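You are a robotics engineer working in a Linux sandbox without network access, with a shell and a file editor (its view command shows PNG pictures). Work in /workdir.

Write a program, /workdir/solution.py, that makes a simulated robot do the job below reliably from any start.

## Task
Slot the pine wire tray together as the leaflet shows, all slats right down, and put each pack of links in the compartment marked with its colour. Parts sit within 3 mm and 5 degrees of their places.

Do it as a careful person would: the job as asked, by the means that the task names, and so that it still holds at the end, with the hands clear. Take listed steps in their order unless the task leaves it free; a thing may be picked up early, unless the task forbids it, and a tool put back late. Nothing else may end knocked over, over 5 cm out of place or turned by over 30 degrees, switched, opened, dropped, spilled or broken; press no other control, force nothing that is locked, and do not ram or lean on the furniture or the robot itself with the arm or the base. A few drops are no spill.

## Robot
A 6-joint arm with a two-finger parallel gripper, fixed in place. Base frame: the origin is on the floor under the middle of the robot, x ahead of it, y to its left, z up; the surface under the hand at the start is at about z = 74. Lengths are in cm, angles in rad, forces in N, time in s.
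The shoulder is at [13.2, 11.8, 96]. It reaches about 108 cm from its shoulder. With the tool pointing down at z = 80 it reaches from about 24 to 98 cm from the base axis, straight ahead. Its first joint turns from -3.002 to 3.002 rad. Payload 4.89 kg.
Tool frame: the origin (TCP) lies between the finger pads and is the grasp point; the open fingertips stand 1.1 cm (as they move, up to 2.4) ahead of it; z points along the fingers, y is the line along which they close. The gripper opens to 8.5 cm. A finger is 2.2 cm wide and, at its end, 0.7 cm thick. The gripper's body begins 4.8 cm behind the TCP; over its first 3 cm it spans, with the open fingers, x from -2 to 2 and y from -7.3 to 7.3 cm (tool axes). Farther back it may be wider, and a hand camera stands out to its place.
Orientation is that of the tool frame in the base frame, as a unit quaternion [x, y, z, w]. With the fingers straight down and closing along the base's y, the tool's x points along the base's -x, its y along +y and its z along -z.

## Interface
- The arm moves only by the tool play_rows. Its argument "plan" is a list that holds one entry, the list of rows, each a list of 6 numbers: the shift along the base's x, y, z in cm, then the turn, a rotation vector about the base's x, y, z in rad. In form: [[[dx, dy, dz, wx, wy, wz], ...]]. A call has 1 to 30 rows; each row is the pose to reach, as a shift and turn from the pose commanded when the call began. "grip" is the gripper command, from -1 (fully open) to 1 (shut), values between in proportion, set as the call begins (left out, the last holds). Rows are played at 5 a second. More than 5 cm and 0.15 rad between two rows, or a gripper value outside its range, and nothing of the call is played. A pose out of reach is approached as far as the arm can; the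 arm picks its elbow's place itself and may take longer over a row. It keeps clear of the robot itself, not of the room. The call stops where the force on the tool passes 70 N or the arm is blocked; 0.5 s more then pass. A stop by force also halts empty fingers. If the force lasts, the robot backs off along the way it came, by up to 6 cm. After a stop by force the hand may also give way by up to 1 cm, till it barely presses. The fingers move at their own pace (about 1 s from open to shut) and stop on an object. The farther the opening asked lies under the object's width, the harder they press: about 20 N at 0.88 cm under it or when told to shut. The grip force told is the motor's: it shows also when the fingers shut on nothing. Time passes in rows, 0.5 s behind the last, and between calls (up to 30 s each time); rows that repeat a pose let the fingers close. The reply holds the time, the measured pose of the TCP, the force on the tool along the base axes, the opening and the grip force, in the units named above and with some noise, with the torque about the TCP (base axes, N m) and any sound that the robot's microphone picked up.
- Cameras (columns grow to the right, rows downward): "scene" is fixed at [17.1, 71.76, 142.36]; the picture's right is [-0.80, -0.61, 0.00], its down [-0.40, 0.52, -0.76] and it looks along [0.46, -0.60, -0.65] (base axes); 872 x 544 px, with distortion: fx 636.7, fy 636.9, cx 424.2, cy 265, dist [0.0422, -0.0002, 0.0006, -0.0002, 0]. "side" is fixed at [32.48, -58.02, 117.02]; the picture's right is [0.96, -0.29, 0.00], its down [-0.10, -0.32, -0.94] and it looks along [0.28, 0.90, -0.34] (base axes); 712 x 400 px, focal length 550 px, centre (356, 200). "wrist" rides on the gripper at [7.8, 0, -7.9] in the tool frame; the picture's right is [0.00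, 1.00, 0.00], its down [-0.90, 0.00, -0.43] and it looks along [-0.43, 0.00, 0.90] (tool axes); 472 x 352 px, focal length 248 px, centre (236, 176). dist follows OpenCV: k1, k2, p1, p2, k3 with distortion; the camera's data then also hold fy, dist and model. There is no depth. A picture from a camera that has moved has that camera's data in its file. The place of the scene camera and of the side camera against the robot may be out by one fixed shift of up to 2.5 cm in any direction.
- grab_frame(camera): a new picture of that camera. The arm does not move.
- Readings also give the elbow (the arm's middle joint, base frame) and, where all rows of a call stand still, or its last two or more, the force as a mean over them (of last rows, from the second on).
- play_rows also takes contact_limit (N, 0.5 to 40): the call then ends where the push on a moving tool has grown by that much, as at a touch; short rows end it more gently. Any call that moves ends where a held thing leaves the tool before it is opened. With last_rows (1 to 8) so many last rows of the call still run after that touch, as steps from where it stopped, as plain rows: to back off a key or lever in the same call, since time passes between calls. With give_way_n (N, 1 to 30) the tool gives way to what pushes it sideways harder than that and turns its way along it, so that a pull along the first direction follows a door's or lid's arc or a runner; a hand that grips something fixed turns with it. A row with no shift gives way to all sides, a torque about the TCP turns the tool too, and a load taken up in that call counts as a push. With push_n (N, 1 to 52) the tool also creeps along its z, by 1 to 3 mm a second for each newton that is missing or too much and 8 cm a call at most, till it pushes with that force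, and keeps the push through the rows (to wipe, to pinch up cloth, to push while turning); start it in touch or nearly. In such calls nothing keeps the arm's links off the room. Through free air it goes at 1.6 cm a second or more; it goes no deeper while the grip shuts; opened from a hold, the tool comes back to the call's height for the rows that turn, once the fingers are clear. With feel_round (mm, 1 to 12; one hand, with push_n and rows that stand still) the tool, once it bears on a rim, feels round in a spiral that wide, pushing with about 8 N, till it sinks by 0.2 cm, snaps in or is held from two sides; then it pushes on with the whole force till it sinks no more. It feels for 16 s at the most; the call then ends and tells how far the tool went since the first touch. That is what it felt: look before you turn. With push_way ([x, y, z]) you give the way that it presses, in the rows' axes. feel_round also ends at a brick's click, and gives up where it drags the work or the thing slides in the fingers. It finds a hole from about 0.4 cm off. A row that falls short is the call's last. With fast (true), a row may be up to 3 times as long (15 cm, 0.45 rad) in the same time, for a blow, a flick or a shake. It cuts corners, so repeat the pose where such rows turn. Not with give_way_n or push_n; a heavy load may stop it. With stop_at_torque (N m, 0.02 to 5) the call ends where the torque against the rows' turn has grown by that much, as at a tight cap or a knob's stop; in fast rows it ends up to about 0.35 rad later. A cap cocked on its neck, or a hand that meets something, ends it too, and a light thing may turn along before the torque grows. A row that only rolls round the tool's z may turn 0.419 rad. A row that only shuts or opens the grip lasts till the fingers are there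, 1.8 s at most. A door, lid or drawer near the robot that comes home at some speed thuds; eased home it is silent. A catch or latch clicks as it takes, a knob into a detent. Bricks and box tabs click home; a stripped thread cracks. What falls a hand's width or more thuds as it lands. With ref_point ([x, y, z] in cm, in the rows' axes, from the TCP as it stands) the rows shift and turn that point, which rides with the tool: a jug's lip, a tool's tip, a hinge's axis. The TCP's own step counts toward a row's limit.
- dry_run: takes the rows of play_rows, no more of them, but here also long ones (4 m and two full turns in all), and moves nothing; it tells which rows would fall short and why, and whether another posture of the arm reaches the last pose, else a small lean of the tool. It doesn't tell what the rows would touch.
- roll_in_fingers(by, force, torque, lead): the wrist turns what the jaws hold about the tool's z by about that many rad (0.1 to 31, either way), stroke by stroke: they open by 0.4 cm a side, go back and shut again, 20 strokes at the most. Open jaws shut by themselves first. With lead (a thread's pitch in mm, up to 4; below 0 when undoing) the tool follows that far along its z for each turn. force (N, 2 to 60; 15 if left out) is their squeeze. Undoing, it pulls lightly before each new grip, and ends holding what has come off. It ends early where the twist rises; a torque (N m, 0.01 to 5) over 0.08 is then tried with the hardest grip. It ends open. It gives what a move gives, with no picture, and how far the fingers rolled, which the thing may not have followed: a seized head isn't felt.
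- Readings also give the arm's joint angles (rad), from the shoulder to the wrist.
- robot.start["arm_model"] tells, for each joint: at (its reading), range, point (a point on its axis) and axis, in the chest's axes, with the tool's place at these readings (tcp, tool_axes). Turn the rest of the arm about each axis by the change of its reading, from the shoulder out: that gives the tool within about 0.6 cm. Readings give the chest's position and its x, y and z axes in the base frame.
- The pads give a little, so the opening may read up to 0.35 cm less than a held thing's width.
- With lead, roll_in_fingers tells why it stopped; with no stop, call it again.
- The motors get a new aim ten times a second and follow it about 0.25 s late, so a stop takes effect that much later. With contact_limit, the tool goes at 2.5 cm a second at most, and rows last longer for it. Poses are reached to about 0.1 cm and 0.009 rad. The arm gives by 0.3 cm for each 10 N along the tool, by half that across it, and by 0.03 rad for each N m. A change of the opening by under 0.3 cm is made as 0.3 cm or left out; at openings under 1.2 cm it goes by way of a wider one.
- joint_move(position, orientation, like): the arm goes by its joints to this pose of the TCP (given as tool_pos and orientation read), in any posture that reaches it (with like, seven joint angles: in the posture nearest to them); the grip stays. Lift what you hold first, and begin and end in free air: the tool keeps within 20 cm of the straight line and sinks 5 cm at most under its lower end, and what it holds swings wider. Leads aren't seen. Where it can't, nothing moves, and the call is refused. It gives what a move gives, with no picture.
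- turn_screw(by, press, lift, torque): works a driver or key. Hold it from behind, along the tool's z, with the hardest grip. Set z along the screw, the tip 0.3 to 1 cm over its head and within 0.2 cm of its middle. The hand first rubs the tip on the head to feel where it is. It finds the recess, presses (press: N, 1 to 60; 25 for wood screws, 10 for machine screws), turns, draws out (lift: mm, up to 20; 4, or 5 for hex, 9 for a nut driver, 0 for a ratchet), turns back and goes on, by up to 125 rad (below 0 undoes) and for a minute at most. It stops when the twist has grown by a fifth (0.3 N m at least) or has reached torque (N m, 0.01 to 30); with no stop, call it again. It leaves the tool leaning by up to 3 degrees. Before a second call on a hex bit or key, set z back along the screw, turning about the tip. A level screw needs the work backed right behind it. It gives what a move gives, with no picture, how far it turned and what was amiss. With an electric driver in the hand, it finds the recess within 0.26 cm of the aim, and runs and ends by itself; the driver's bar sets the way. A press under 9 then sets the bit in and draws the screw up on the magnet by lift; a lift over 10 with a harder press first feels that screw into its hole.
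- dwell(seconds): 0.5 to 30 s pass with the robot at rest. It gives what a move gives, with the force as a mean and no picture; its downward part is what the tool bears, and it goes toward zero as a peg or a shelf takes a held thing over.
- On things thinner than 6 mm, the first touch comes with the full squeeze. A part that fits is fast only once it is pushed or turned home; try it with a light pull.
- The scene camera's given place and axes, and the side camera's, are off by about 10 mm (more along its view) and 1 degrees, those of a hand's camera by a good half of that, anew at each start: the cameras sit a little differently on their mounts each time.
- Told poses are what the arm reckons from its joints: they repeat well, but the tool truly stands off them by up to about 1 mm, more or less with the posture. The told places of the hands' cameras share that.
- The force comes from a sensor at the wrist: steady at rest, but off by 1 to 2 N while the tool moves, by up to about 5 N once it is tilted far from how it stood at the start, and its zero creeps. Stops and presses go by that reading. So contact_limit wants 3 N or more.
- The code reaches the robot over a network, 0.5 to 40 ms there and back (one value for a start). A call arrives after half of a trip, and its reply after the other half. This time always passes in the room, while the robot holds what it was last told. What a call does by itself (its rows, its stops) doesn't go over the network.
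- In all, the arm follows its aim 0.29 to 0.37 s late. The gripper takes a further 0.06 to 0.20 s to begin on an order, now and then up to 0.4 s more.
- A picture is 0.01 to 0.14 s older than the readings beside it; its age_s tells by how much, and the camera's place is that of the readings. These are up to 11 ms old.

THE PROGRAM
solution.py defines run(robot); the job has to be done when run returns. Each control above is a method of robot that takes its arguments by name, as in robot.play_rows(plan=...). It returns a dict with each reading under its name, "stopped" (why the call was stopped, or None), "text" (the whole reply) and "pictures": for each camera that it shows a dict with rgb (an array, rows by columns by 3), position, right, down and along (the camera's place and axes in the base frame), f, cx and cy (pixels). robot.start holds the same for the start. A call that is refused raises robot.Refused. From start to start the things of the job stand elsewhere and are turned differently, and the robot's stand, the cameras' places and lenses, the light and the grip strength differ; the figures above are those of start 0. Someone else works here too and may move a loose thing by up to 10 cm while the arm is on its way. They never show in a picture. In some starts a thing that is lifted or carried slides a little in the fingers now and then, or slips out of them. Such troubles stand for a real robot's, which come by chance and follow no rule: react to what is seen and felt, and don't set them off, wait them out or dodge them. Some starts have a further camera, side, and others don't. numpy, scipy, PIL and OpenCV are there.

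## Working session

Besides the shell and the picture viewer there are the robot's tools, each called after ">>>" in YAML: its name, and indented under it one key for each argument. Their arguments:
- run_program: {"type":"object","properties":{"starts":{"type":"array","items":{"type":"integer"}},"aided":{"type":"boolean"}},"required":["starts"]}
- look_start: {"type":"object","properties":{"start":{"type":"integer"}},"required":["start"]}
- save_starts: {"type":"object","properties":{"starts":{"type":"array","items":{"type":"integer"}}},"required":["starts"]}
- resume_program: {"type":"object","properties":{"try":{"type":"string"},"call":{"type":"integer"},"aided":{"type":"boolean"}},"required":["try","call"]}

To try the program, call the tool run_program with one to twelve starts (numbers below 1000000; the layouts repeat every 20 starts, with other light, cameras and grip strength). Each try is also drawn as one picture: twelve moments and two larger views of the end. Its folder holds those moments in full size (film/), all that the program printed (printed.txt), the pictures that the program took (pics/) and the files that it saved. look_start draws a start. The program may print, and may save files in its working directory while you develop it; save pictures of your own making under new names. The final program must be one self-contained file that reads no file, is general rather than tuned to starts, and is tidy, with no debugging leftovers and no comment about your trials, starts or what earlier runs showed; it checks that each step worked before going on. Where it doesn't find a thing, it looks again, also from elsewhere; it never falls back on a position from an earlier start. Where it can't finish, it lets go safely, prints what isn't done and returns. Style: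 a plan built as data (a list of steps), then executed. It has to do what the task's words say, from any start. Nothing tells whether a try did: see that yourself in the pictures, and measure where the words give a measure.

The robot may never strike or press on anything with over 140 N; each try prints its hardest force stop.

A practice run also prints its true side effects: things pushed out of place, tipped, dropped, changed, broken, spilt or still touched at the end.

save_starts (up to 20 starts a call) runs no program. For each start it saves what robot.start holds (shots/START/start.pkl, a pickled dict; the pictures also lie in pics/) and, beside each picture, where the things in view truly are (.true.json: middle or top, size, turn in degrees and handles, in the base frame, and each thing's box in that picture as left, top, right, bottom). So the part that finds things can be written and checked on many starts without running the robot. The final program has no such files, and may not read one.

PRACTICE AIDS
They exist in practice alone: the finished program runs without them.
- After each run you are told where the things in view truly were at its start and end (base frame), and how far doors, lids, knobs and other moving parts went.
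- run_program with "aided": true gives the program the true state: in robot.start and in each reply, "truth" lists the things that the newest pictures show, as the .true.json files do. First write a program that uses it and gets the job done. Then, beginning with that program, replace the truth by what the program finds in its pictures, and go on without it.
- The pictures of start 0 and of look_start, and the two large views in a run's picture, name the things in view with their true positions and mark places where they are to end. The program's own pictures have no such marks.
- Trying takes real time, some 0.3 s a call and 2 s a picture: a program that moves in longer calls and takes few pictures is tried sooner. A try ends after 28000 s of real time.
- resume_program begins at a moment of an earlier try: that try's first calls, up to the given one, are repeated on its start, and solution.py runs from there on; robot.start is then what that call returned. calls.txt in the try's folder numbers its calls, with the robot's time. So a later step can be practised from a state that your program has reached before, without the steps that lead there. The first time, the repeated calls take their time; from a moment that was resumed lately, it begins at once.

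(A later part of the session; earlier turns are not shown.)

```bash
cd /workdir && cat src/g_job.py
```

```text
# ---------------------------------------------------------------------------------- the work

# hand: its pose on the thing as that lies; held: the thing's pose in the hand once it is shut;
# width: the thing's size between the pads; opening: that of the open fingers; rest: the thing's pose
# over a point of the board when it is put down there; risk: counts as strain.
Grasp = namedtuple('Grasp', 'size hand held width opening rest risk', defaults=[0])
# A grasp as chosen for a thing: how awkward it is, the hand's pose, and the seat as it is then turned.
Choice = namedtuple('Choice', 'strain grasp hand seat')
LEANS = np.array([0, -5, 5, -10, 10, -15, 15, -20, 20]) * DEG
TWISTS = np.array([0, -10, 10, -20, 20, -30, 30]) * DEG
EASY, TIGHT = 0.15, 0.6                 # the most strain of a good grasp, and of one still worth trying
GRIP_DEPTH = 3.3                        # how far the fingertips reach down a slat's faces
LOOSE = 2.95                            # the opening that lets a pack go in a compartment
SCOOP_STRETCH = 0.54                    # folded more, the arm meets itself when the hand leans back to scoop
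INSET = 0.75                            # from the board's edge to the middle of a slat laid out over it


def face_grasp(kind, along, opening, depth=GRIP_DEPTH, lean=0.0, twist=0.0):
    """A grasp of a slat by its faces.  Closing the fingers turns the slat by twist."""
    pinch = pose(along, 0, kind.size[2] / 2 - 0.9)
    hand = pose(z=GRIP_DEPTH - depth, pitch=lean)
    return Grasp(kind.size, pinch @ pose(roll=twist) @ hand, inv(pinch @ hand), SLAT_THICKNESS, opening,
                 pose(z=kind.size[2] / 2), 0.4 * abs(twist) + min(0.9 * abs(lean), 0.13))


def edge_grasp(kind, along, gap, depth, roll, twist):
    """A grasp by its long edges of a slat that lies on one of its faces."""
    width = kind.size[2] * np.cos(twist) + SLAT_THICKNESS * abs(np.sin(twist))
    hand = pose(along, roll=roll + twist) @ pose(z=tip_depth(width) - depth - kind.size[2] / 2 * abs(np.sin(twist)))
    return Grasp(kind.size, hand, inv(hand), width, width + gap, pose(z=SLAT_THICKNESS / 2, roll=-roll),
                 0.2 - 0.4 * depth + 0.4 * abs(twist))


def slotting_grasps(kind):
    """Grasps of a standing slat, the handiest first.

    Leaning the hand adds reach; it must bring the fingertips no nearer to the middle notch or to a holder.
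    """
    return [face_grasp(kind, along - 2.5 * abs(lean), 1.8, GRIP_DEPTH - 0.7 * abs(lean), lean)
            for lean in LEANS for along in kind.grips]


def stray_grasps(kind):
    """Grasps of a slat that stands, leans or lies, all along it."""
    places = sorted(np.linspace(-1, 1, 9) * (kind.size[0] / 2 - 1.3), key=abs)
    return ([face_grasp(kind, along, opening, depth, twist=twist)
             for twist, depth, opening, along in product(TWISTS, (GRIP_DEPTH, 1.8), (3.0, 2.0), places)]
            + [edge_grasp(kind, along, gap, depth, roll * DEG, twist)
               for twist, depth, gap, along, roll in product(TWISTS[:5], (0.25, 0), (1.4, 0.7), places, (-90, 90))])


def pack_seat(dot):
    return pose(*dot, PACK_HEIGHT / 2, 90 * DEG)


def pack_grasp(hand, width, opening):
    return Grasp(PACK, hand, inv(hand), width, opening, pose(z=PACK_HEIGHT / 2))


def pack_side_grasps():
    """Grasps of a lying pack, no deeper than the walls of a compartment let the fingers go."""
    return [pack_grasp(pose(along, pitch=lean) @ pose(z=2.05), PACK_WIDTH, opening)
            for lean, along, opening in product(LEANS[:7], (0, -0.8, 0.8), (3.6, 3.1))]


def pack_end_grasps():
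    return [pack_grasp(pose(z=tip_depth(PACK_LENGTH) + tips, yaw=90 * DEG), PACK_LENGTH, opening)
            for tips in (-0.6, 0.1, 0.5) for opening in (7.0, 6.4)]


def pack_straddles():
    """Ways to get the fingers astride a pack in a compartment."""
    return [pack_grasp(pose(along, pitch=lean) @ pose(z=2.9), PACK_WIDTH, 2.8)
            for lean, along in product(LEANS[:7], (0, -0.8, 0.8))]


def pack_presses():
    """Ways to set the shut fingertips on top of a pack."""
    return [pack_grasp(pose(along, aside, PACK_HEIGHT / 2 + tip_depth(0), yaw * DEG), 0, 0)
            for aside, along, yaw in product((0, -0.4, 0.4), (0, -0.8, 0.8), (90, 0))]


def upended_grasps():
    """Grasps of a pack that stands on end; it is put down leaning, so that it lies down."""
    return [pack_grasp(pose(z=PACK_LENGTH / 2 + tip_depth(PACK_WIDTH) - depth, yaw=yaw), 2.5, opening)
            ._replace(size=UPENDED_PACK, rest=pose(z=PACK_LENGTH / 2, pitch=40 * DEG) @ pose(yaw=-yaw))
            for depth in (1.5, 0.6) for opening in (4.4, 3.6) for yaw in np.arange(0, 180, 30) * DEG]


class Handler:
    """Takes things up, carries them and puts them down."""

    def __init__(self, robot):
        self.arm = Arm(robot)
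        self.bench = Bench(robot, self.arm)
        self.load = None                # the grasp of what the hand holds
        self.fumbles = []               # poses of the hand at which taking a thing has failed

    def strain(self, hand, opening, solids, wanted):
        """0 for a pose of the hand that is in easy reach and clear by wanted cm; else how bad it is."""
        if not self.arm.can_take(hand):
            return np.inf
        points = carried(hand, hand_points(opening))
        room = np.min([solid.distance(points) for solid in solids], 0)
        overreach = max(self.arm.stretch(raised(hand, 5)) - MOST_STRETCH, 0)
        return max(wanted - room.min(), 0) + 0.1 * (room < -0.1).sum() + 20 * overreach

    def choose_grasp(self, where, grasps, seat=None):
        """The best way to take a thing, and then to put it on a seat in the tray, either way round."""
        solids = [solid for solid in self.bench.ground() + self.bench.things() if solid.pose is not where]
        tray, choices = self.bench.tray_solids(), []
        for rank, grasp in enumerate(grasps):
            for hand in (where @ grasp.hand, where @ HALF_TURN @ grasp.hand):
                taking = (self.strain(hand, grasp.opening, solids, 0.25) + grasp.risk + 0.05 * rank / len(grasps)
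                          + 0.2 * sum(norm(hand - fumble) < 0.7 for fumble in self.fumbles))
                for goal in [None] if seat is None else [seat, seat @ HALF_TURN]:
                    end = hand if goal is None else self.bench.tray @ goal @ inv(grasp.held)
                    putting = 0 if goal is None else self.strain(raised(end, 1), grasp.opening, tray, 0.1)
                    turning = abs(coords(hand)[3]) + abs(coords(end)[3] - coords(hand)[3])
                    choices.append(Choice(taking + putting + 0.0005 * turning, grasp, hand, goal))
        return min(choices, key=lambda choice: choice.strain)

    def approach(self, choice):
        if choice.strain > TIGHT:
            raise Setback('there is no room for the fingers')
        near = choice.hand @ pose(z=4.5)
        self.bench.travel(near, grip=grip_for(choice.grasp.opening))
        self.arm.move(near, pace=2.0, rest=2)

    def reach_in(self, choice, deeper):
        """Go in over a thing as far as there is room; the grasp as the hand then stands."""
        arm, grasp = self.arm, choice.grasp
        swing = tip_depth(grasp.width) - tip_depth(grasp.opening)
        arm.move(choice.hand @ pose(z=0.7), pace=1.0, contact_limit=6)
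        arm.touch(choice.hand @ pose(z=-swing - deeper), 4)
        if swing > 0.15:
            arm.move(arm.aim @ pose(z=swing))
        along, _, back = carried(inv(choice.hand), arm.hand[:3, 3])
        return grasp._replace(held=pose(-along, 0, -back) @ grasp.held)

    def pick(self, choice, deeper=0.0):
        """Close the fingers on a thing and lift it a little."""
        self.fumbles.append(choice.hand)
        self.close_on(self.reach_in(choice, deeper))
        self.fumbles.pop()
        self.arm.move(raised(self.arm.aim, 3), pace=1.0)

    def close_on(self, grasp, slack=0.45):
        self.arm.grip(0)
        if not -slack < self.arm.opening - grasp.width < max(0.25, 0.1 * grasp.width):
            self.release(grasp.opening)
            raise Setback('the fingers did not close on it as they should')
        self.load = grasp._replace(opening=min(grasp.opening, grasp.width + 1.2))

    @property
    def holding(self):
        return self.load is not None and self.arm.opening > self.load.width / 2

    def check_hold(self):
        if not self.holding:
            raise Setback('it slipped out of the fingers')

    def carry_over(self, place):
        """Carry the load gently till it hangs over a place; the hand's pose that would put it there.

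        It goes high enough to clear everything even if it slides down to the fingertips.
        """
        held, size = self.load.held, self.load.size
        hand = place @ inv(held)
        depths = np.array([at[2, 3] - carried(at @ held, corners(size))[:, 2] for at in (self.arm.aim, hand)])
        self.bench.travel(hand, max(depths.max(), tip_depth(0) + np.ptp(depths[1]) - 1.2), pace=0.8)
        self.check_hold()
        return hand

    def release(self, opening):
        """Open the fingers and draw them up off what they held."""
        self.arm.grip(opening)
        self.load = None
        self.arm.move(self.arm.aim @ pose(z=4.5), pace=1.5)

    def free_place(self):
        """The nearest patch of the board with room for the load and the hand; best end on to the table's edge."""
        grasp, board, things = self.load, self.bench.board, self.bench.things()
        body = np.concatenate([solid_points(grasp.size, 1), carried(inv(grasp.held), hand_points(grasp.opening)[::7])])
        places = []
        for x, y, yaw in product(spread(-12, 12, 2), spread(-33, 33, 1), np.arange(4) * 90 * DEG):
            place = board @ pose(x, y, yaw=yaw) @ grasp.rest
            hand = place @ inv(grasp.held)
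            on_board = box(board, (*BOARD[:2], 20)).distance(carried(place, corners(grasp.size))).max() < -1
            if on_board and self.arm.can_take(hand) and self.arm.stretch(raised(hand, 5)) < MOST_STRETCH:
                room = min(2.5, clearance(carried(place, body), things),
                           clearance(place[:3, 3], things) - grasp.size[1] / 2 - 1.2)
                places.append((room - 0.01 * norm((hand - self.arm.aim)[:2, 3]) - 0.3 * abs(np.sin(yaw)), place))
        return max(places, key=lambda option: option[0])[1]

    def set_down(self, place=None):
        """Put the load down by touch, on a free patch unless a place is given; the place."""
        place = self.free_place() if place is None else place
        hand = self.carry_over(place)
        self.arm.move(raised(hand, 2.5), pace=1.5, contact_limit=6)
        self.arm.lower(3.5, 6)
        self.release(self.load.opening)
        return place

    def set_down_here(self):
        self.arm.lower(self.arm.aim[2, 3] - self.bench.board[2, 3], 5, pace=0.5)
        self.release(self.load.opening)

    def recover(self):
        """Get back to an empty hand above everything."""
        for let_go in (self.set_down, self.set_down_here):
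            if self.holding:
                with suppress(Setback):
                    let_go()
        self.load = None
        with suppress(Setback):
            self.bench.rise()


class Job(Handler):
    """The steps of the plan.  Each one checks its result and raises Setback if it is not right."""

    def __init__(self, robot):
        super().__init__(robot)
        self.slotting = False           # whether a slat was last felt on its way into its slot

    def feel_height(self, depth, force):
        """Lower the shut fingers till they push with a force, and lift them again; the tips' height."""
        start = self.arm.aim
        self.arm.lower(depth, force)
        height = carried(self.arm.hand, hand_points(0))[:, 2].min()
        self.arm.move(start)
        return height

    def find_kit(self):
        bench = self.bench
        bench.find_plate()
        over = pose(*bench.tray[:3, 3]) @ pose(-3.8, 0, tip_depth(0) + 3)
        bench.travel(over, grip=grip_for(0))
        self.arm.move(over, contact_limit=6)
        height = self.feel_height(5, 4)
        if height < bench.tray[2, 3] - 1.8:
            raise Setback('the floor plate was not felt where it was seen')
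        bench.tray = at_height(bench.tray, height)
        bench.calibrate_camera()
        bench.survey()

    def scoop_hands(self, kind, edge):
        """The hand's poses that raise a slat which lies with its top edge out over an edge of the board.

        The edge's frame has y pointing outward.  The slat rests on the outer finger and turns about
        its bottom edge; from half way up the hand turns with it and slips down over it.
        """
        height, tilts = kind.size[2], np.linspace(0, 83, 22)
        rolls = np.interp(tilts, (45, 83), (-45, 0)) * DEG
        depths = np.interp(tilts, (0, 20, 60, 83), (0.55, 0.9, 1.3, GRIP_DEPTH))
        return [edge @ pose(0, height * (np.cos(tilt) - 0.5) - INSET, height * np.sin(tilt), roll=roll)
                @ pose(0, -1.1, tip_depth(2.2) - depth) for tilt, roll, depth in zip(tilts * DEG, rolls, depths)]

    def lay_over_edge(self, kind):
        """Lay a slat held by its edges so that its top edge juts out from the board; that edge's frame."""
        bench, grasp = self.bench, self.load
        edges = ([pose(-BOARD[0] / 2, y, yaw=90 * DEG) for y in spread(-30, 30, 2)]
                 + [pose(x, BOARD[1] / 2) for x in spread(-12, 2, 2)])
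        flat = pose(0, -INSET, SLAT_THICKNESS / 2, roll=-90 * DEG)
        flat = flat if grasp.held[2, 1] < 0 else flat @ HALF_TURN
        body, things = solid_points(kind.size, 0.5), bench.things()

        def awkward(edge):
            hands = self.scoop_hands(kind, edge)
            return (max(1 - clearance(carried(edge @ flat, body), things), 0)
                    + self.strain(edge @ flat @ inv(grasp.held), grasp.opening, things, 0.5)
                    + sum(self.strain(hand, 2.2, things, 0.5) for hand in (hands[0], hands[-1]))
                    + np.interp(self.arm.stretch(hands[0]), (SCOOP_STRETCH - 0.01, SCOOP_STRETCH, 1), (100, 0, 0.05))
                    + 0.2 * sum(norm(hands[0] - fumble) < 5 for fumble in self.fumbles))

        edge = min((bench.board @ edge for edge in edges), key=awkward)
        return edge, self.set_down(edge @ flat)

    def scoop(self, kind, edge):
        """Get a finger under the jutting top edge of a flat slat, tilt it up and leave it standing."""
        arm, hands = self.arm, self.scoop_hands(kind, edge)
        outside = edge @ pose(0, 2, 0.6) @ inv(edge) @ hands[0]
        self.fumbles.append(hands[0])
        self.bench.travel(outside, grip=grip_for(2.2))
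        arm.move(outside, pace=1.0, contact_limit=6)
        arm.move(raised(outside, -0.6), pace=0.3, contact_limit=6)
        arm.move(hands[0], pace=0.3, contact_limit=6)
        arm.play(hands, contact_limit=12)
        self.close_on(face_grasp(kind, 0, 1.8))
        self.fumbles.pop()
        arm.move(raised(hands[-1], 1), pace=0.5)
< truncated lines 293-334 >
...ind, seat):
        """Pick a slat up; its seat as it is now turned.  Strays are stood up when in the way or needed."""
        bench, grasps = self.bench, slotting_grasps(kind)
        for _ in range(6):
            in_the_way = [slat for slat in bench.strays if bench.lies_across_tray(slat)]
            loose = sorted((slat for slat in bench.standing if slat.kind == kind),
                           key=lambda slat: norm((slat.pose - bench.tray)[:2, 3]))
            ready = next((slat for slat in loose if self.choose_grasp(slat.pose, grasps).strain < 2 * EASY), None)
            if ready and not in_the_way:
                choice = self.choose_grasp(bench.locate_standing(ready), grasps, seat)
                self.approach(choice)
                self.pick(choice)
                return choice.seat
            unready = in_the_way + [slat for slat in bench.strays if slat.kind == kind] + bench.strays + loose
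            if not unready:
                break
            self.stand_up(unready[0])
        raise Setback(f'no {kind.name} was found standing free')

    def over_seat(self, seat):
        """Look at the tray under the load; the hand's pose that puts the load on a seat."""
        self.check_hold()
        view = self.bench.snap()
        view.blockers.append(box(self.arm.hand @ self.load.held, self.load.size).grown(0.2))
        self.bench.track_tray([view])
        return self.bench.tray @ seat @ inv(self.load.held)

    def gauge_slat(self, kind, seat):
        """Touch the held slat down beside its slot, which tells how deep it hangs in the fingers."""
        beside = raised(self.over_seat(pose(-1, -1) @ seat), kind.travel)
        self.arm.move(raised(beside, 3), pace=1.5, contact_limit=6)
        slid = self.arm.lower(3.8, 6, pace=0.3) - beside[2, 3]
        self.load = self.load._replace(held=inv(beside) @ raised(beside @ self.load.held, -slid))
        self.arm.move(raised(self.arm.aim, 0.5))
        if slid > kind.most_slide:
            raise Setback(f'the {kind.name} has slid in the fingers')

    def insert_slat(self, kind, seat):
        """Fetch a slat, feel it down into its slot and let go of it."""
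        arm, bench = self.arm, self.bench
        turned_seat = self.take_slat(kind, seat)
        self.carry_over(bench.tray @ pose(-1, -1) @ turned_seat)
        self.gauge_slat(kind, turned_seat)
        home = self.over_seat(turned_seat)
        self.slotting = True
        arm.move(raised(home, kind.travel + 0.4), pace=1.0, rest=2)
        proud = arm.touch(raised(home, -0.3), 8, pace=0.3) - 0.3
        for reach, axis in product((0.2, 0.35, 0.5), (1, 0)):
            if proud > 0.1 + 0.1 * kind.travel and self.holding:
                arm.wiggle(reach * (bench.tray @ seat)[:3, axis], 4)
                proud = arm.touch(raised(home, -0.3), 8, pace=0.3) - 0.3
        self.check_hold()
        if proud > 0.3 * kind.travel:
            raise Setback(f'the {kind.name} did not go into its slot')
        self.release(1.6)

    def press_home(self, seat, along):
        """Press with shut fingers at a place along a seat; whether a slat is there and right down."""
        arm, bench = self.arm, self.bench
        top = at_height(bench.tray @ seat @ pose(along), bench.tray[2, 3] + WALL_HEIGHT)
        hands = [top @ pose(z=1, yaw=turn, pitch=lean) @ pose(z=tip_depth(0)) for lean in LEANS for turn in (0, np.pi)]
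        over = min(hands, key=lambda hand: self.strain(hand, 0, bench.ground(), 0) + 0.001 * norm(hand - arm.aim))
        bench.travel(over, grip=grip_for(0))
        depth = arm.touch(over, 4, pace=0.5) + 2.5
        self.slotting = False
        return any(-0.25 < self.feel_height(depth, force) - top[2, 3] < 0.15 for force in (15, 30))

    def slot_slat(self, kind, seat):
        dropped_in = self.slotting and self.press_home(seat, -kind.press)
        if not dropped_in:
            self.insert_slat(kind, seat)
            self.press_slat(kind, seat, -kind.press)
        self.bench.seated.append(Slat(kind, seat))
        if dropped_in:
            self.bench.survey()

    def press_slat(self, kind, seat, along):
        if not self.press_home(seat, along):
            raise Setback(f'the {kind.name} is not right down')

    def pack_in_place(self, colour, seat, most_off):
        """Look straight into a compartment: whether its pack lies on its dot."""
        bench = self.bench
        view, = bench.look_at(bench.tray @ seat, 11, [(7, 0)])
        bench.track_tray([view])
        where, agreeing = fit_pack([view], colour, bench.tray @ seat, LYING, bench.tray_solids())
        if agreeing < 0.4:
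            return False
        bench.packs[colour] = where
        off = coords(inv(bench.tray @ seat) @ where)
        return norm(off[:2]) < most_off and abs(off[3]) < 4 * DEG

    def lay_down(self):
        """Take a pack that stands on end, if one still does, and lay it on the board."""
        if self.bench.upended:
            choice = self.choose_grasp(self.bench.upended.pop(), upended_grasps())
            self.approach(choice)
            self.pick(choice)
            self.set_down()
            self.bench.survey()

    def drag_pack(self, where, shift):
        """Press lightly on a pack that the fingers cannot get round and draw it along; where it then is."""
        arm, choice = self.arm, self.choose_grasp(where, pack_presses())
        self.approach(choice)
        self.reach_in(choice, deeper=0.3)
        arm.play(arm.line(shift @ arm.aim, 0.15, 2), push_n=3, push_way=DOWN)
        arm.aim = at_height(arm.aim, arm.hand[2, 3])
        arm.move(raised(arm.aim, 4.5), pace=1.0)
        return shift @ where

    def way_out(self, where):
        """The short shift that gives a pack most room, but not out towards the table's edge."""
        bench, body = self.bench, carried(where, solid_points(PACK, 1))
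        things, board = bench.things(), box(bench.board, (*BOARD[:2], 20)).grown(-1.5)
        shifts = [2.5 * np.array([np.cos(a), np.sin(a), 0]) for a in np.arange(0, 360, 30) * DEG]
        inward = [shift for shift in shifts
                  if board.distance(where[:3, 3] + shift) < max(board.distance(where[:3, 3]), 0) + 0.3]
        return pose(*max(inward, key=lambda shift: sum(clearance(body + k * shift, things) for k in (0.3, 0.6, 1))))

    def make_room(self, colour, where):
        """Set aside a neighbour that crowds a pack, or else drag the pack itself; where the pack then is."""
        bench, way_out = self.bench, self.way_out(where)
        body = carried(where, solid_points(PACK, 1))
        crowding = [other for other, near in bench.packs.items() if clearance(body, [pack_solid(near)]) < 1.5]
        bench.packs[colour] = where
        for other in crowding:
            choice = self.choose_grasp(bench.packs[other], pack_end_grasps() + pack_side_grasps())
            if choice.strain < TIGHT:
                del bench.packs[other]
                self.approach(choice)
                self.pick(choice)
                self.draw_in()
                bench.packs[other] = self.set_down()
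                return where
        return self.drag_pack(where, way_out)

    def grip_in_tray(self, choice, shift):
        """Nudge a pack to the middle of its compartment, where alone the fingers get deep enough, and grip it."""
        arm = self.arm
        self.approach(choice)
        grasp = self.reach_in(choice, deeper=0.8)
        height = arm.hand[2, 3]
        arm.move(raised(shift @ arm.aim, 0.1), pace=0.15, contact_limit=6)
        arm.settle(shift @ choice.hand)
        deeper = height - arm.lower(0.6, 4, pace=0.08)
        self.close_on(grasp._replace(held=raised(grasp.held, deeper)), slack=0.13)

    def slide_home(self, seat):
        """Slide the held pack onto the dot under it, and only then turn it."""
        arm, held = self.arm, self.load.held
        home = at_height(self.bench.tray @ seat @ inv(held), arm.aim[2, 3] + 0.15)
        arm.play(arm.line(pose(*((home - arm.aim) @ held)[:3, 3]) @ arm.aim, 0.3, 1), contact_limit=10)
        arm.play(arm.line(home, 1.0, 2), contact_limit=10)
        arm.settle(home)
        arm.lower(0.25, 4, pace=0.1)

    def put_in(self, seat):
        """Lower the held pack into a compartment till it touches the floor."""
        arm = self.arm
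        self.carry_over(self.bench.tray @ seat)
        home = self.over_seat(seat)
        arm.move(raised(home, WALL_HEIGHT + 0.8), pace=1.0)
        if arm.touch(raised(home, 0.5), 4, pace=0.4) > 0.5:
            raise Setback('the pack did not go into its compartment')
        arm.settle(home)
        arm.lower(0.7, 4, pace=0.15)

    def shift_pack(self, where, seat):
        """Bring a pack that lies in some compartment to its seat, or else off the wall; where it then is."""
        bench = self.bench
        dot = min(map(pack_seat, DOTS), key=lambda dot: norm((bench.tray @ dot - where)[:2, 3]))
        shift = pose(*where[:3, 1] * (inv(where) @ bench.tray @ dot)[1, 3])
        choice = self.choose_grasp(where, pack_straddles(), dot)
        if choice.strain > EASY and norm(shift[:3, 3]) > 0.4:
            return self.drag_pack(where, shift)
        self.grip_in_tray(choice, shift)
        if np.allclose(dot, seat):
            self.slide_home(choice.seat)
        else:
            self.arm.move(raised(self.arm.aim, 3), pace=1.0)
            self.put_in(seat @ inv(dot) @ choice.seat)
        self.release(LOOSE)
        return bench.tray @ seat

    def draw_in(self):
        """Bring a lifted pack in from the table's edge, low down, and turn it so that it cannot roll there."""
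        arm, board, held = self.arm, self.bench.board, self.load.held
        x, y, _, yaw = coords(inv(board) @ arm.aim @ held)[:4]
        if x > -12.5 and abs(np.sin(yaw)) < 0.3:
            return
        ends = [board @ pose(-10.5, y, 1.5 * PACK_HEIGHT + 0.9, turn) @ inv(held) for turn in (0, np.pi)]
        end = min(filter(arm.can_take, ends), key=lambda hand: abs(coords(hand)[3] - coords(arm.aim)[3]))
        arm.move(at_height(arm.aim, max(arm.aim[2, 3], end[2, 3])), pace=1.0)
        body = np.concatenate([carried(held, solid_points(PACK, 0.7)), hand_points(self.load.width)[::3]])
        swept = np.concatenate([carried(hand, body) for hand in arm.line(end, 1.0, 0)])
        if clearance(swept, self.bench.things()) > 0.2:
            arm.move(end, pace=1.0)

    def fetch_pack(self, colour, where, seat):
        """Bring a pack to its seat, or else to a handier place; where it then is."""
        bench, flat = self.bench, self.bench.lies_flat(where)
        choice = self.choose_grasp(where, pack_side_grasps(), seat if flat else None)
        if choice.strain > EASY:
            choice = self.choose_grasp(where, pack_end_grasps() + pack_side_grasps())
        if choice.strain > TIGHT:
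            return self.make_room(colour, where)
        self.approach(choice)
        now, agreeing = fit_pack([bench.snap()], colour, where, LYING, bench.tray_solids())
        doubts = sum(norm((fumble - where)[:2, 3]) < 1.5 for fumble in self.fumbles) + (not flat)
        if agreeing < 0.15 or norm((now - where)[:3, 3]) > 0.4 * (1 + doubts):
            self.fumbles.append(choice.hand)
            raise Setback(f'the {colour} pack has moved')
        self.pick(choice)
        self.draw_in()
        if choice.seat is None or self.arm.opening < PACK_WIDTH - 0.15:
            return self.set_down()
        self.carry_over(pose(*(bench.tray @ seat)[:3, 3], coords(self.arm.aim @ self.load.held)[3]))
        self.put_in(choice.seat)
        self.release(LOOSE)
        return bench.tray @ seat

    def stock_pack(self, seat):
        bench, colour = self.bench, self.bench.colour_at(seat)
        for _ in range(len(bench.upended)):
            self.lay_down()
        for _ in range(5):
            where = bench.locate_pack(colour)
            where = self.shift_pack(where, seat) if bench.in_tray(where) else self.fetch_pack(colour, where, seat)
            bench.packs[colour] = where
            if np.allclose(where, bench.tray @ seat) and self.pack_in_place(colour, seat, 0.2):
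                return
        raise Setback(f'the {colour} pack does not lie on its dot')

    def check_pack(self, seat):
        if not self.pack_in_place(self.bench.colour_at(seat), seat, 0.26):
            self.stock_pack(seat)

    def stand_clear(self):
        x, y, z = self.bench.tray[:3, 3]
        self.bench.travel(pose(x - 15, y, z + 24), grip=grip_for(FULLY_OPEN))


# ---------------------------------------------------------------------------------- the plan

# A step is essential if the later ones make no sense without it.
Step = namedtuple('Step', 'what action arguments essential')
ATTEMPTS = 8


def build_plan():
    """The leaflet's order: long, end and inner slats, all pressed down, then the packs; and a last look at each."""
    long_seats = {name: pose(x, 0, WALL_HEIGHT - LONG.size[2] / 2, 90 * DEG)
                  for name, x in (('far', 7.6), ('middle', 0.0), ('near', -7.6))}
    short_seats = {f'{side} {name}': pose(0, sign * y, WALL_HEIGHT - SHORT.size[2] / 2)
                   for name, y in (('end', 11.4), ('inner', 3.8)) for side, sign in (('left', 1), ('right', -1))}
    pack_seats = {f'{row} {column}': pack_seat((x, y))
                  for row, x in (('far', 3.8), ('near', -3.8))
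                  for column, y in (('left', 7.6), ('middle', 0.0), ('right', -7.6))}
    return [Step('find the kit', Job.find_kit, (), True),
            *(Step(f'slot in the {name} {kind.name}', Job.slot_slat, (kind, seat), True)
              for kind, seats in ((LONG, long_seats), (SHORT, short_seats)) for name, seat in seats.items()),
            *(Step(f'press the {name} short slat right down', Job.press_slat, (SHORT, seat, SHORT.press), False)
              for name, seat in short_seats.items()),
            *(Step(f'put its pack in the {name} compartment', action, (seat,), False)
              for action in (Job.stock_pack, Job.check_pack) for name, seat in pack_seats.items()),
            Step('stand clear', Job.stand_clear, (), False)]


def carry_out(job, step):
    """Try a step till it works, looking the bench over after each setback; whether it did."""
    for attempt in range(ATTEMPTS):
        try:
            if attempt and job.bench.holders:
                job.bench.survey()
            step.action(job, *step.arguments)
            return True
        except Setback as setback:
            print(f'{step.what}: {setback}')
            job.recover()
    return False


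def run(robot):
    job, plan = Job(robot), build_plan()
    done = {step.what: False for step in plan}
    for step in plan:
        done[step.what] = carry_out(job, step)
        if step.essential and not done[step.what]:
            break
    if all(done.values()):
        print('The tray is slotted together and stocked.')
    else:
        print('Not done:', '; '.join(what for what in done if not done[what]))
```

```bash
cd /workdir && sed -n 285,340p src/g_job.py; cat src/a_geom.py src/b_arm.py
```

```text
        self.bench.travel(outside, grip=grip_for(2.2))
        arm.move(outside, pace=1.0, contact_limit=6)
        arm.move(raised(outside, -0.6), pace=0.3, contact_limit=6)
        arm.move(hands[0], pace=0.3, contact_limit=6)
        arm.play(hands, contact_limit=12)
        self.close_on(face_grasp(kind, 0, 1.8))
        self.fumbles.pop()
        arm.move(raised(hands[-1], 1), pace=0.5)
        self.set_down_here()

    def shove(self, kind, where):
        """Push a slat that the fingers cannot get round some way along its length."""
        bench, things = self.bench, self.bench.things()
        level, body = pose(*coords(where)[:4]), carried(where, solid_points(kind.size, 0.5))
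        ways = []
        for turn, spin in product((0, np.pi), np.arange(4) * 90 * DEG):
            hands = [level @ pose(yaw=turn) @ pose(ahead - kind.size[0] / 2, 0, tip_depth(0) - 0.1, spin)
                     for ahead in (-2, 0.5, 3)]
            shift = (hands[-1] - hands[0])[:3, 3]
            ways.append((sum(self.strain(hand, 0, things, 0.2) for hand in hands)
                         - min(clearance(body + shift, things), 0)
                         + 0.002 * norm((where - bench.board)[:3, 3] + shift), hands))
        strain, (behind, _, ahead) = min(ways, key=lambda way: way[0])
        if strain > 3 * TIGHT:
            raise Setback(f'there is no room to get at the {kind.name}')
        bench.travel(behind, grip=grip_for(0))
        self.arm.move(raised(behind, self.arm.touch(behind, 4, pace=0.4) + 0.1))
        self.arm.touch(at_height(ahead, self.arm.aim[2, 3]), 5, pace=0.4)
        self.arm.touch(at_height(behind, self.arm.aim[2, 3]), 5, pace=0.5)

    def stand_up(self, slat):
        """Bring a stray slat one step nearer to standing free on the board, and look at the result."""
        bench, kind = self.bench, slat.kind
        where = bench.locate_stray(slat)
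        choice = self.choose_grasp(where, stray_grasps(kind))
        if choice.strain > TIGHT:
            self.shove(kind, where)
        else:
            self.approach(choice)
            self.pick(choice, deeper=0.4)
            if choice.grasp.width == SLAT_THICKNESS:
                self.set_down()
            else:
                edge, place = self.lay_over_edge(kind)
                off = coords(inv(place) @ bench.locate_stray(Slat(kind, place)))
                if abs(off[2]) < 0.5 and abs(off[4:]).max() < 10 * DEG:
                    self.scoop(kind, edge @ pose(0, off[2]))
        bench.survey()

    def take_slat(self, kind, seat):
        """Pick a slat up; its seat as it is now turned.  Strays are stood up when in the way or needed."""
        bench, grasps = self.bench, slotting_grasps(kind)
        for _ in range(6):
            in_the_way = [slat for slat in bench.strays if bench.lies_across_tray(slat)]
            loose = sorted((slat for slat in bench.standing if slat.kind == kind),
                           key=lambda slat: norm((slat.pose - bench.tray)[:2, 3]))
"""Slot the pine wire tray together and stock it with the six packs of links.

Lengths are in cm, angles in rad and forces in N.  A pose is a 4 x 4 matrix in the base frame.
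A slat or pack has its origin in its middle, x along its length and z up.  The tray has its
origin in the middle of the floor plate's top and y along the grooves.  The hand has its origin
at the TCP, y along the closing line and z from the fingertips towards the wrist.
"""
from collections import namedtuple
from contextlib import suppress
from functools import cache, cached_property
from itertools import islice, product

import cv2
import numpy as np
from numpy.linalg import inv, norm
from scipy.ndimage import gaussian_filter, gaussian_filter1d, map_coordinates
from scipy.optimize import least_squares
from scipy.spatial.transform import Rotation
from scipy.stats.qmc import Halton

DEG = np.pi / 180

# ---------------------------------------------------------------------------------- the kit

TABLE_HEIGHT = 74.0                     # as told; a first guess for the measured height
BOARD = (33.0, 70.0, 1.0)
PLATE = (18.4, 26.6, 1.4)
DOTS = list(product((-3.8, 3.8), (-7.6, 0.0, 7.6)))
DOT_RADIUS = 2.4
WALL_HEIGHT = 5.0                       # top of a seated slat over the plate
SLAT_THICKNESS = 0.6
NOTCH_MOUTH = 1.04
HOLDER = (1.8, 2.3, 1.6)
PACK = PACK_LENGTH, PACK_WIDTH, PACK_HEIGHT = 5.8, 2.6, 2.25    # a hexagonal bundle on a flat
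UPENDED_PACK = (PACK_WIDTH, PACK_WIDTH, PACK_LENGTH)
LINK_ROWS = 0.33                        # spacing of the rows of links in a pack

# notches, holders, grips and press are places along a slat; notch_side is 1 for notches in its top
# edge and -1 for its bottom edge; travel is how far it slots in.  One that has slid in the fingers
# by more than most_slide is taken anew: held off its middle, a slat tips as it slides.
SlatKind = namedtuple('SlatKind', 'name count size notches notch_side holders grips press travel most_slide')
LONG = SlatKind('long slat', count=3, size=(25.4, SLAT_THICKNESS, 5.8), notches=(-11.4, -3.8, 3.8, 11.4),
                notch_side=1, holders=(-8, 8), grips=(0, -1.5), press=0, travel=0.8, most_slide=1.2)
SHORT = SlatKind('short slat', count=4, size=(17.8, SLAT_THICKNESS, 5.0), notches=(-7.6, 0, 7.6),
                 notch_side=-1, holders=(-3.8, 3.8), grips=(-1.85, -3.3), press=3.8, travel=5.0, most_slide=0.35)


# --------------------------------------------------------------------------------- geometry

def pose(x=0.0, y=0.0, z=0.0, yaw=0.0, pitch=0.0, roll=0.0):
    matrix = np.eye(4)
    matrix[:3, :3] = Rotation.from_euler('ZYX', (yaw, pitch, roll)).as_matrix()
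    matrix[:3, 3] = x, y, z
    return matrix


def coords(matrix):
    """The inverse of pose(): x, y, z, yaw, pitch and roll."""
    return np.r_[matrix[:3, 3], Rotation.from_matrix(matrix[:3, :3]).as_euler('ZYX')]


def raised(matrix, by):
    return pose(z=by) @ matrix


def at_height(matrix, z):
    return raised(matrix, z - matrix[2, 3])


def carried(matrix, points):
    return np.asarray(points) @ matrix[:3, :3].T + matrix[:3, 3]


def unit(vectors):
    return vectors / (norm(vectors, axis=-1, keepdims=True) + 1e-12)


def spread(low, high, gap):
    return np.linspace(low, high, int(np.ceil((high - low) / gap)) + 1)


HALF_TURN = pose(yaw=np.pi)


class Solid(namedtuple('Solid', 'pose normals halves')):
    """A convex body: all that lies between some pairs of parallel faces."""

    def distance(self, points):
        """How far the points lie outside (a lower bound); negative inside."""
        return (abs(carried(inv(self.pose), points) @ self.normals.T) - self.halves).max(-1)

    @property
    def top(self):
        """The height of a box's highest corner."""
        return self.pose[2, 3] + abs(self.pose[2, :3]) @ self.halves

    def lies_under(self, points):
        return self.distance(points * (1, 1, 0) + (0, 0, self.pose[2, 3])) < 0

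    def grown(self, margin):
        return self._replace(halves=self.halves + margin)

    def hides(self, eye, points):
        """Whether the body stands between the eye and each point."""
        back = inv(self.pose)
        start = carried(back, eye) @ self.normals.T
        run = carried(back, points) @ self.normals.T - start + 1e-9
        ends = np.array([(-self.halves - start) / run, (self.halves - start) / run])
        enter, leave = ends.min(0).max(-1), ends.max(0).min(-1)
        return (enter < leave) & (leave > 0) & ((1 - enter) * norm(points - eye, axis=-1) > 0.4)


def box(middle, size):
    return Solid(middle, np.eye(3), np.array(size) / 2)


def pack_solid(middle):
    normals = [(1, 0, 0)] + [(0, np.sin(a), np.cos(a)) for a in (-60 * DEG, 0, 60 * DEG)]
    return Solid(middle, np.array(normals), np.array([PACK_LENGTH] + 3 * [PACK_HEIGHT]) / 2)


def corners(size):
    return np.array(list(product((-0.5, 0.5), repeat=3))) * size


def box_points(low, high, gap):
    """Points all over the faces of a box."""
    points = np.array(list(product(*(spread(a, b, gap) for a, b in zip(low, high)))))
    return points[(np.isclose(points, low) | np.isclose(points, high)).any(1)]


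def solid_points(size, gap):
    return box_points(-np.array(size) / 2, np.array(size) / 2, gap)


def clearance(points, solids):
    return min(solid.distance(points).min() for solid in solids)


# ------------------------------------------------------------------------- the hand and arm

FULLY_OPEN = 8.5
DOWN = [0, 0, -1]
MOST_YAW = 135 * DEG                    # keeps the last joint inside its range
MOST_TILT = 50 * DEG
LEAST_STRETCH, MOST_STRETCH = 0.2, 0.985    # of the arm's full length
PLAY = np.repeat((0.08, 0.007), 3)      # how far the joints' play lets the hand stand off its aim
TOOL_IN_HAND = Rotation.from_quat([0, 1, 0, 0])


class Setback(Exception):
    """A part of a step did not work; the step may be tried again."""


def grip_for(opening):
    return 1 - 2 * float(opening) / FULLY_OPEN


def tip_depth(opening):
    """How far the fingertips stand ahead of the TCP; they swing forward as they close."""
    return np.sqrt(5.75 ** 2 - (opening / 2 - 0.57) ** 2) - 3.3


@cache
def hand_points(opening):
    """Points over the fingertips, fingers, knuckles, palm and camera."""
    pad, tip = opening / 2, -tip_depth(opening)
    half = np.concatenate([box_points((-1.1, pad, tip), (1.1, pad + 0.75, tip + 0.6), 0.4),
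                           box_points((-1.1, pad, tip + 0.6), (1.1, pad + 1.4, tip + 4.05), 0.5),
                           box_points((-1.35, pad, tip + 4.05), (1.35, pad + 3.2, 4.8), 0.55),
                           box_points((-2, 0, 4.8), (2, 7.3, 7.8), 1),
                           box_points((-10.5, 0, 7), (-6, 2.2, 10), 1)])
    return np.concatenate([half, half * (1, -1, 1)])


def hand_blockers(hand, opening):
    """Boxes that cover the fingers and the palm in the pictures of the hand's camera."""
    tip = -tip_depth(opening)
    fingers = [box(hand @ pose(0, side * (opening / 2 + 0.95), tip + 2), (2.8, 1.7, 4.6)) for side in (-1, 1)]
    return fingers + [box(hand @ pose(z=tip + 7), (4.2, 16, 6))]


def hand_pose(reading):
    hand = pose(*reading['tool_pos'])
    hand[:3, :3] = (Rotation.from_quat(reading['orientation']) * TOOL_IN_HAND.inv()).as_matrix()
    return hand


class Arm:
    """Moves the hand to poses in the base frame, and knows how far it reaches."""

    def __init__(self, robot):
        self.robot = robot
        self.reading = robot.start
        self.aim = self.hand
        model = robot.start['arm_model']
        joints, axis = np.array(model['point']), np.array(model['axis'][1])
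        self.foot = joints[0] + robot.start['chest position']
        self.length = sum(norm(np.cross(joints[b] - joints[a], axis)) for a, b in ((1, 3), (3, 4)))
        self.sideways = (joints[5] - joints[0]) @ axis
        self.wrist_length = abs((joints[6] - joints[5]) @ model['axis'][5])
        self.tool_length = abs((model['tcp'] - joints[5]) @ model['axis'][6])

    @property
    def hand(self):
        return hand_pose(self.reading)

    @property
    def opening(self):
        return self.reading['grip_width']

    def stretch(self, hand):
        """The share of the arm's full length that a pose of the hand takes."""
        wrist = hand[:3, 3] + self.tool_length * hand[:3, 2] - self.foot
        heading = np.arctan2(wrist[1], wrist[0]) - np.arcsin(min(self.sideways / norm(wrist[:2]), 1))
        axis = np.array([-np.sin(heading), np.cos(heading), 0])
        return norm(wrist - self.sideways * axis - self.wrist_length * unit(np.cross(axis, hand[:3, 2]))) / self.length

    def can_take(self, hand):
        """Whether a pose keeps the wrist in its range and away from the robot itself."""
        return abs(coords(hand)[3]) < MOST_YAW and hand[2, 2] > np.cos(MOST_TILT) and self.stretch(hand) > LEAST_STRETCH

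    def within_reach(self, hand):
        """The pose, drawn in towards the robot as far as the arm needs."""
        while self.stretch(hand) > MOST_STRETCH:
            hand = pose(*(0.1 * unit(self.foot[:2] - hand[:2, 3]))) @ hand
        return hand

    def rows(self, path):
        shifts = [(step - self.aim)[:3, 3] for step in path]
        turns = Rotation.from_matrix([(step @ inv(self.aim))[:3, :3] for step in path]).as_rotvec()
        return [np.c_[shifts, turns].tolist()]

    def play(self, path, **options):
        """Go through some poses, one a row.  Tells why it stopped short, if it did."""
        for first in range(0, len(path), 22):
            part = path[first:first + 22]
            try:
                self.reading = self.robot.play_rows(plan=self.rows(part), **options)
            except self.robot.Refused as refusal:
                raise Setback(f'a move was refused: {refusal}') from refusal
            if self.reading['stopped']:
                self.aim = self.hand
                return self.reading['stopped']
            self.aim = part[-1]
        return None

    def line(self, target, pace, rest):
        """The poses straight to a target at pace cm a row, and some rows of rest there."""
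        start, way = coords(self.aim), coords(target) - coords(self.aim)
        count = int(max(norm(way[:3]) / pace, abs(way[3:]).sum() / min(0.045 * pace, 0.13))) + 1
        return [pose(*(start + way * k / count)) for k in range(1, count + 1)] + rest * [target]

    def move(self, target, pace=3.0, rest=1, **options):
        """Move where nothing should be in the way."""
        stopped = self.play(self.line(target, pace, rest), **options)
        if stopped:
            raise Setback(f'a move was cut short ({stopped})')
        off = coords(self.hand) - coords(self.aim)
        if norm(off[:3]) > 3:
            self.aim = self.hand
            raise Setback('a move fell short')
        self.aim = pose(*(coords(self.hand) - np.clip(off, -PLAY, PLAY)))

    def settle(self, target):
        """Take up the joints' play till the hand stands right over a target."""
        for _ in range(2):
            off = (target - self.hand)[:2, 3]
            if norm(off) > 0.07:
                self.play(3 * [pose(*np.clip(0.8 * off, -0.2, 0.2)) @ self.aim])

    def touch(self, target, force, pace=0.25):
        """Go towards a target, at most till the hand pushes with a force; how far short it ends."""
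        back = unit((self.aim - target)[:3, 3])
        stopped = self.play(self.line(target, pace, 2), contact_limit=force)
        short = (self.hand - target)[:3, 3] @ back
        if stopped:
            self.aim = pose(*(short * back)) @ target
        return short

    def lower(self, by, force, pace=0.25):
        """Go straight down by touch; the height that the hand gets to."""
        self.touch(raised(self.aim, -by), force, pace)
        return self.hand[2, 3]

    def wiggle(self, way, force):
        """Go out along a way, as far out against it and back, while pushing down with a force."""
        shares = np.interp(range(1, 19), (0, 3, 4, 11, 12, 16), (0, 1, 1, -1, -1, 0))
        self.play([pose(*(share * way)) @ self.aim for share in shares], push_n=force, push_way=DOWN)
        self.aim = at_height(self.aim, self.hand[2, 3])

    def grip(self, opening):
        self.play(5 * [self.aim], grip=grip_for(opening))
```

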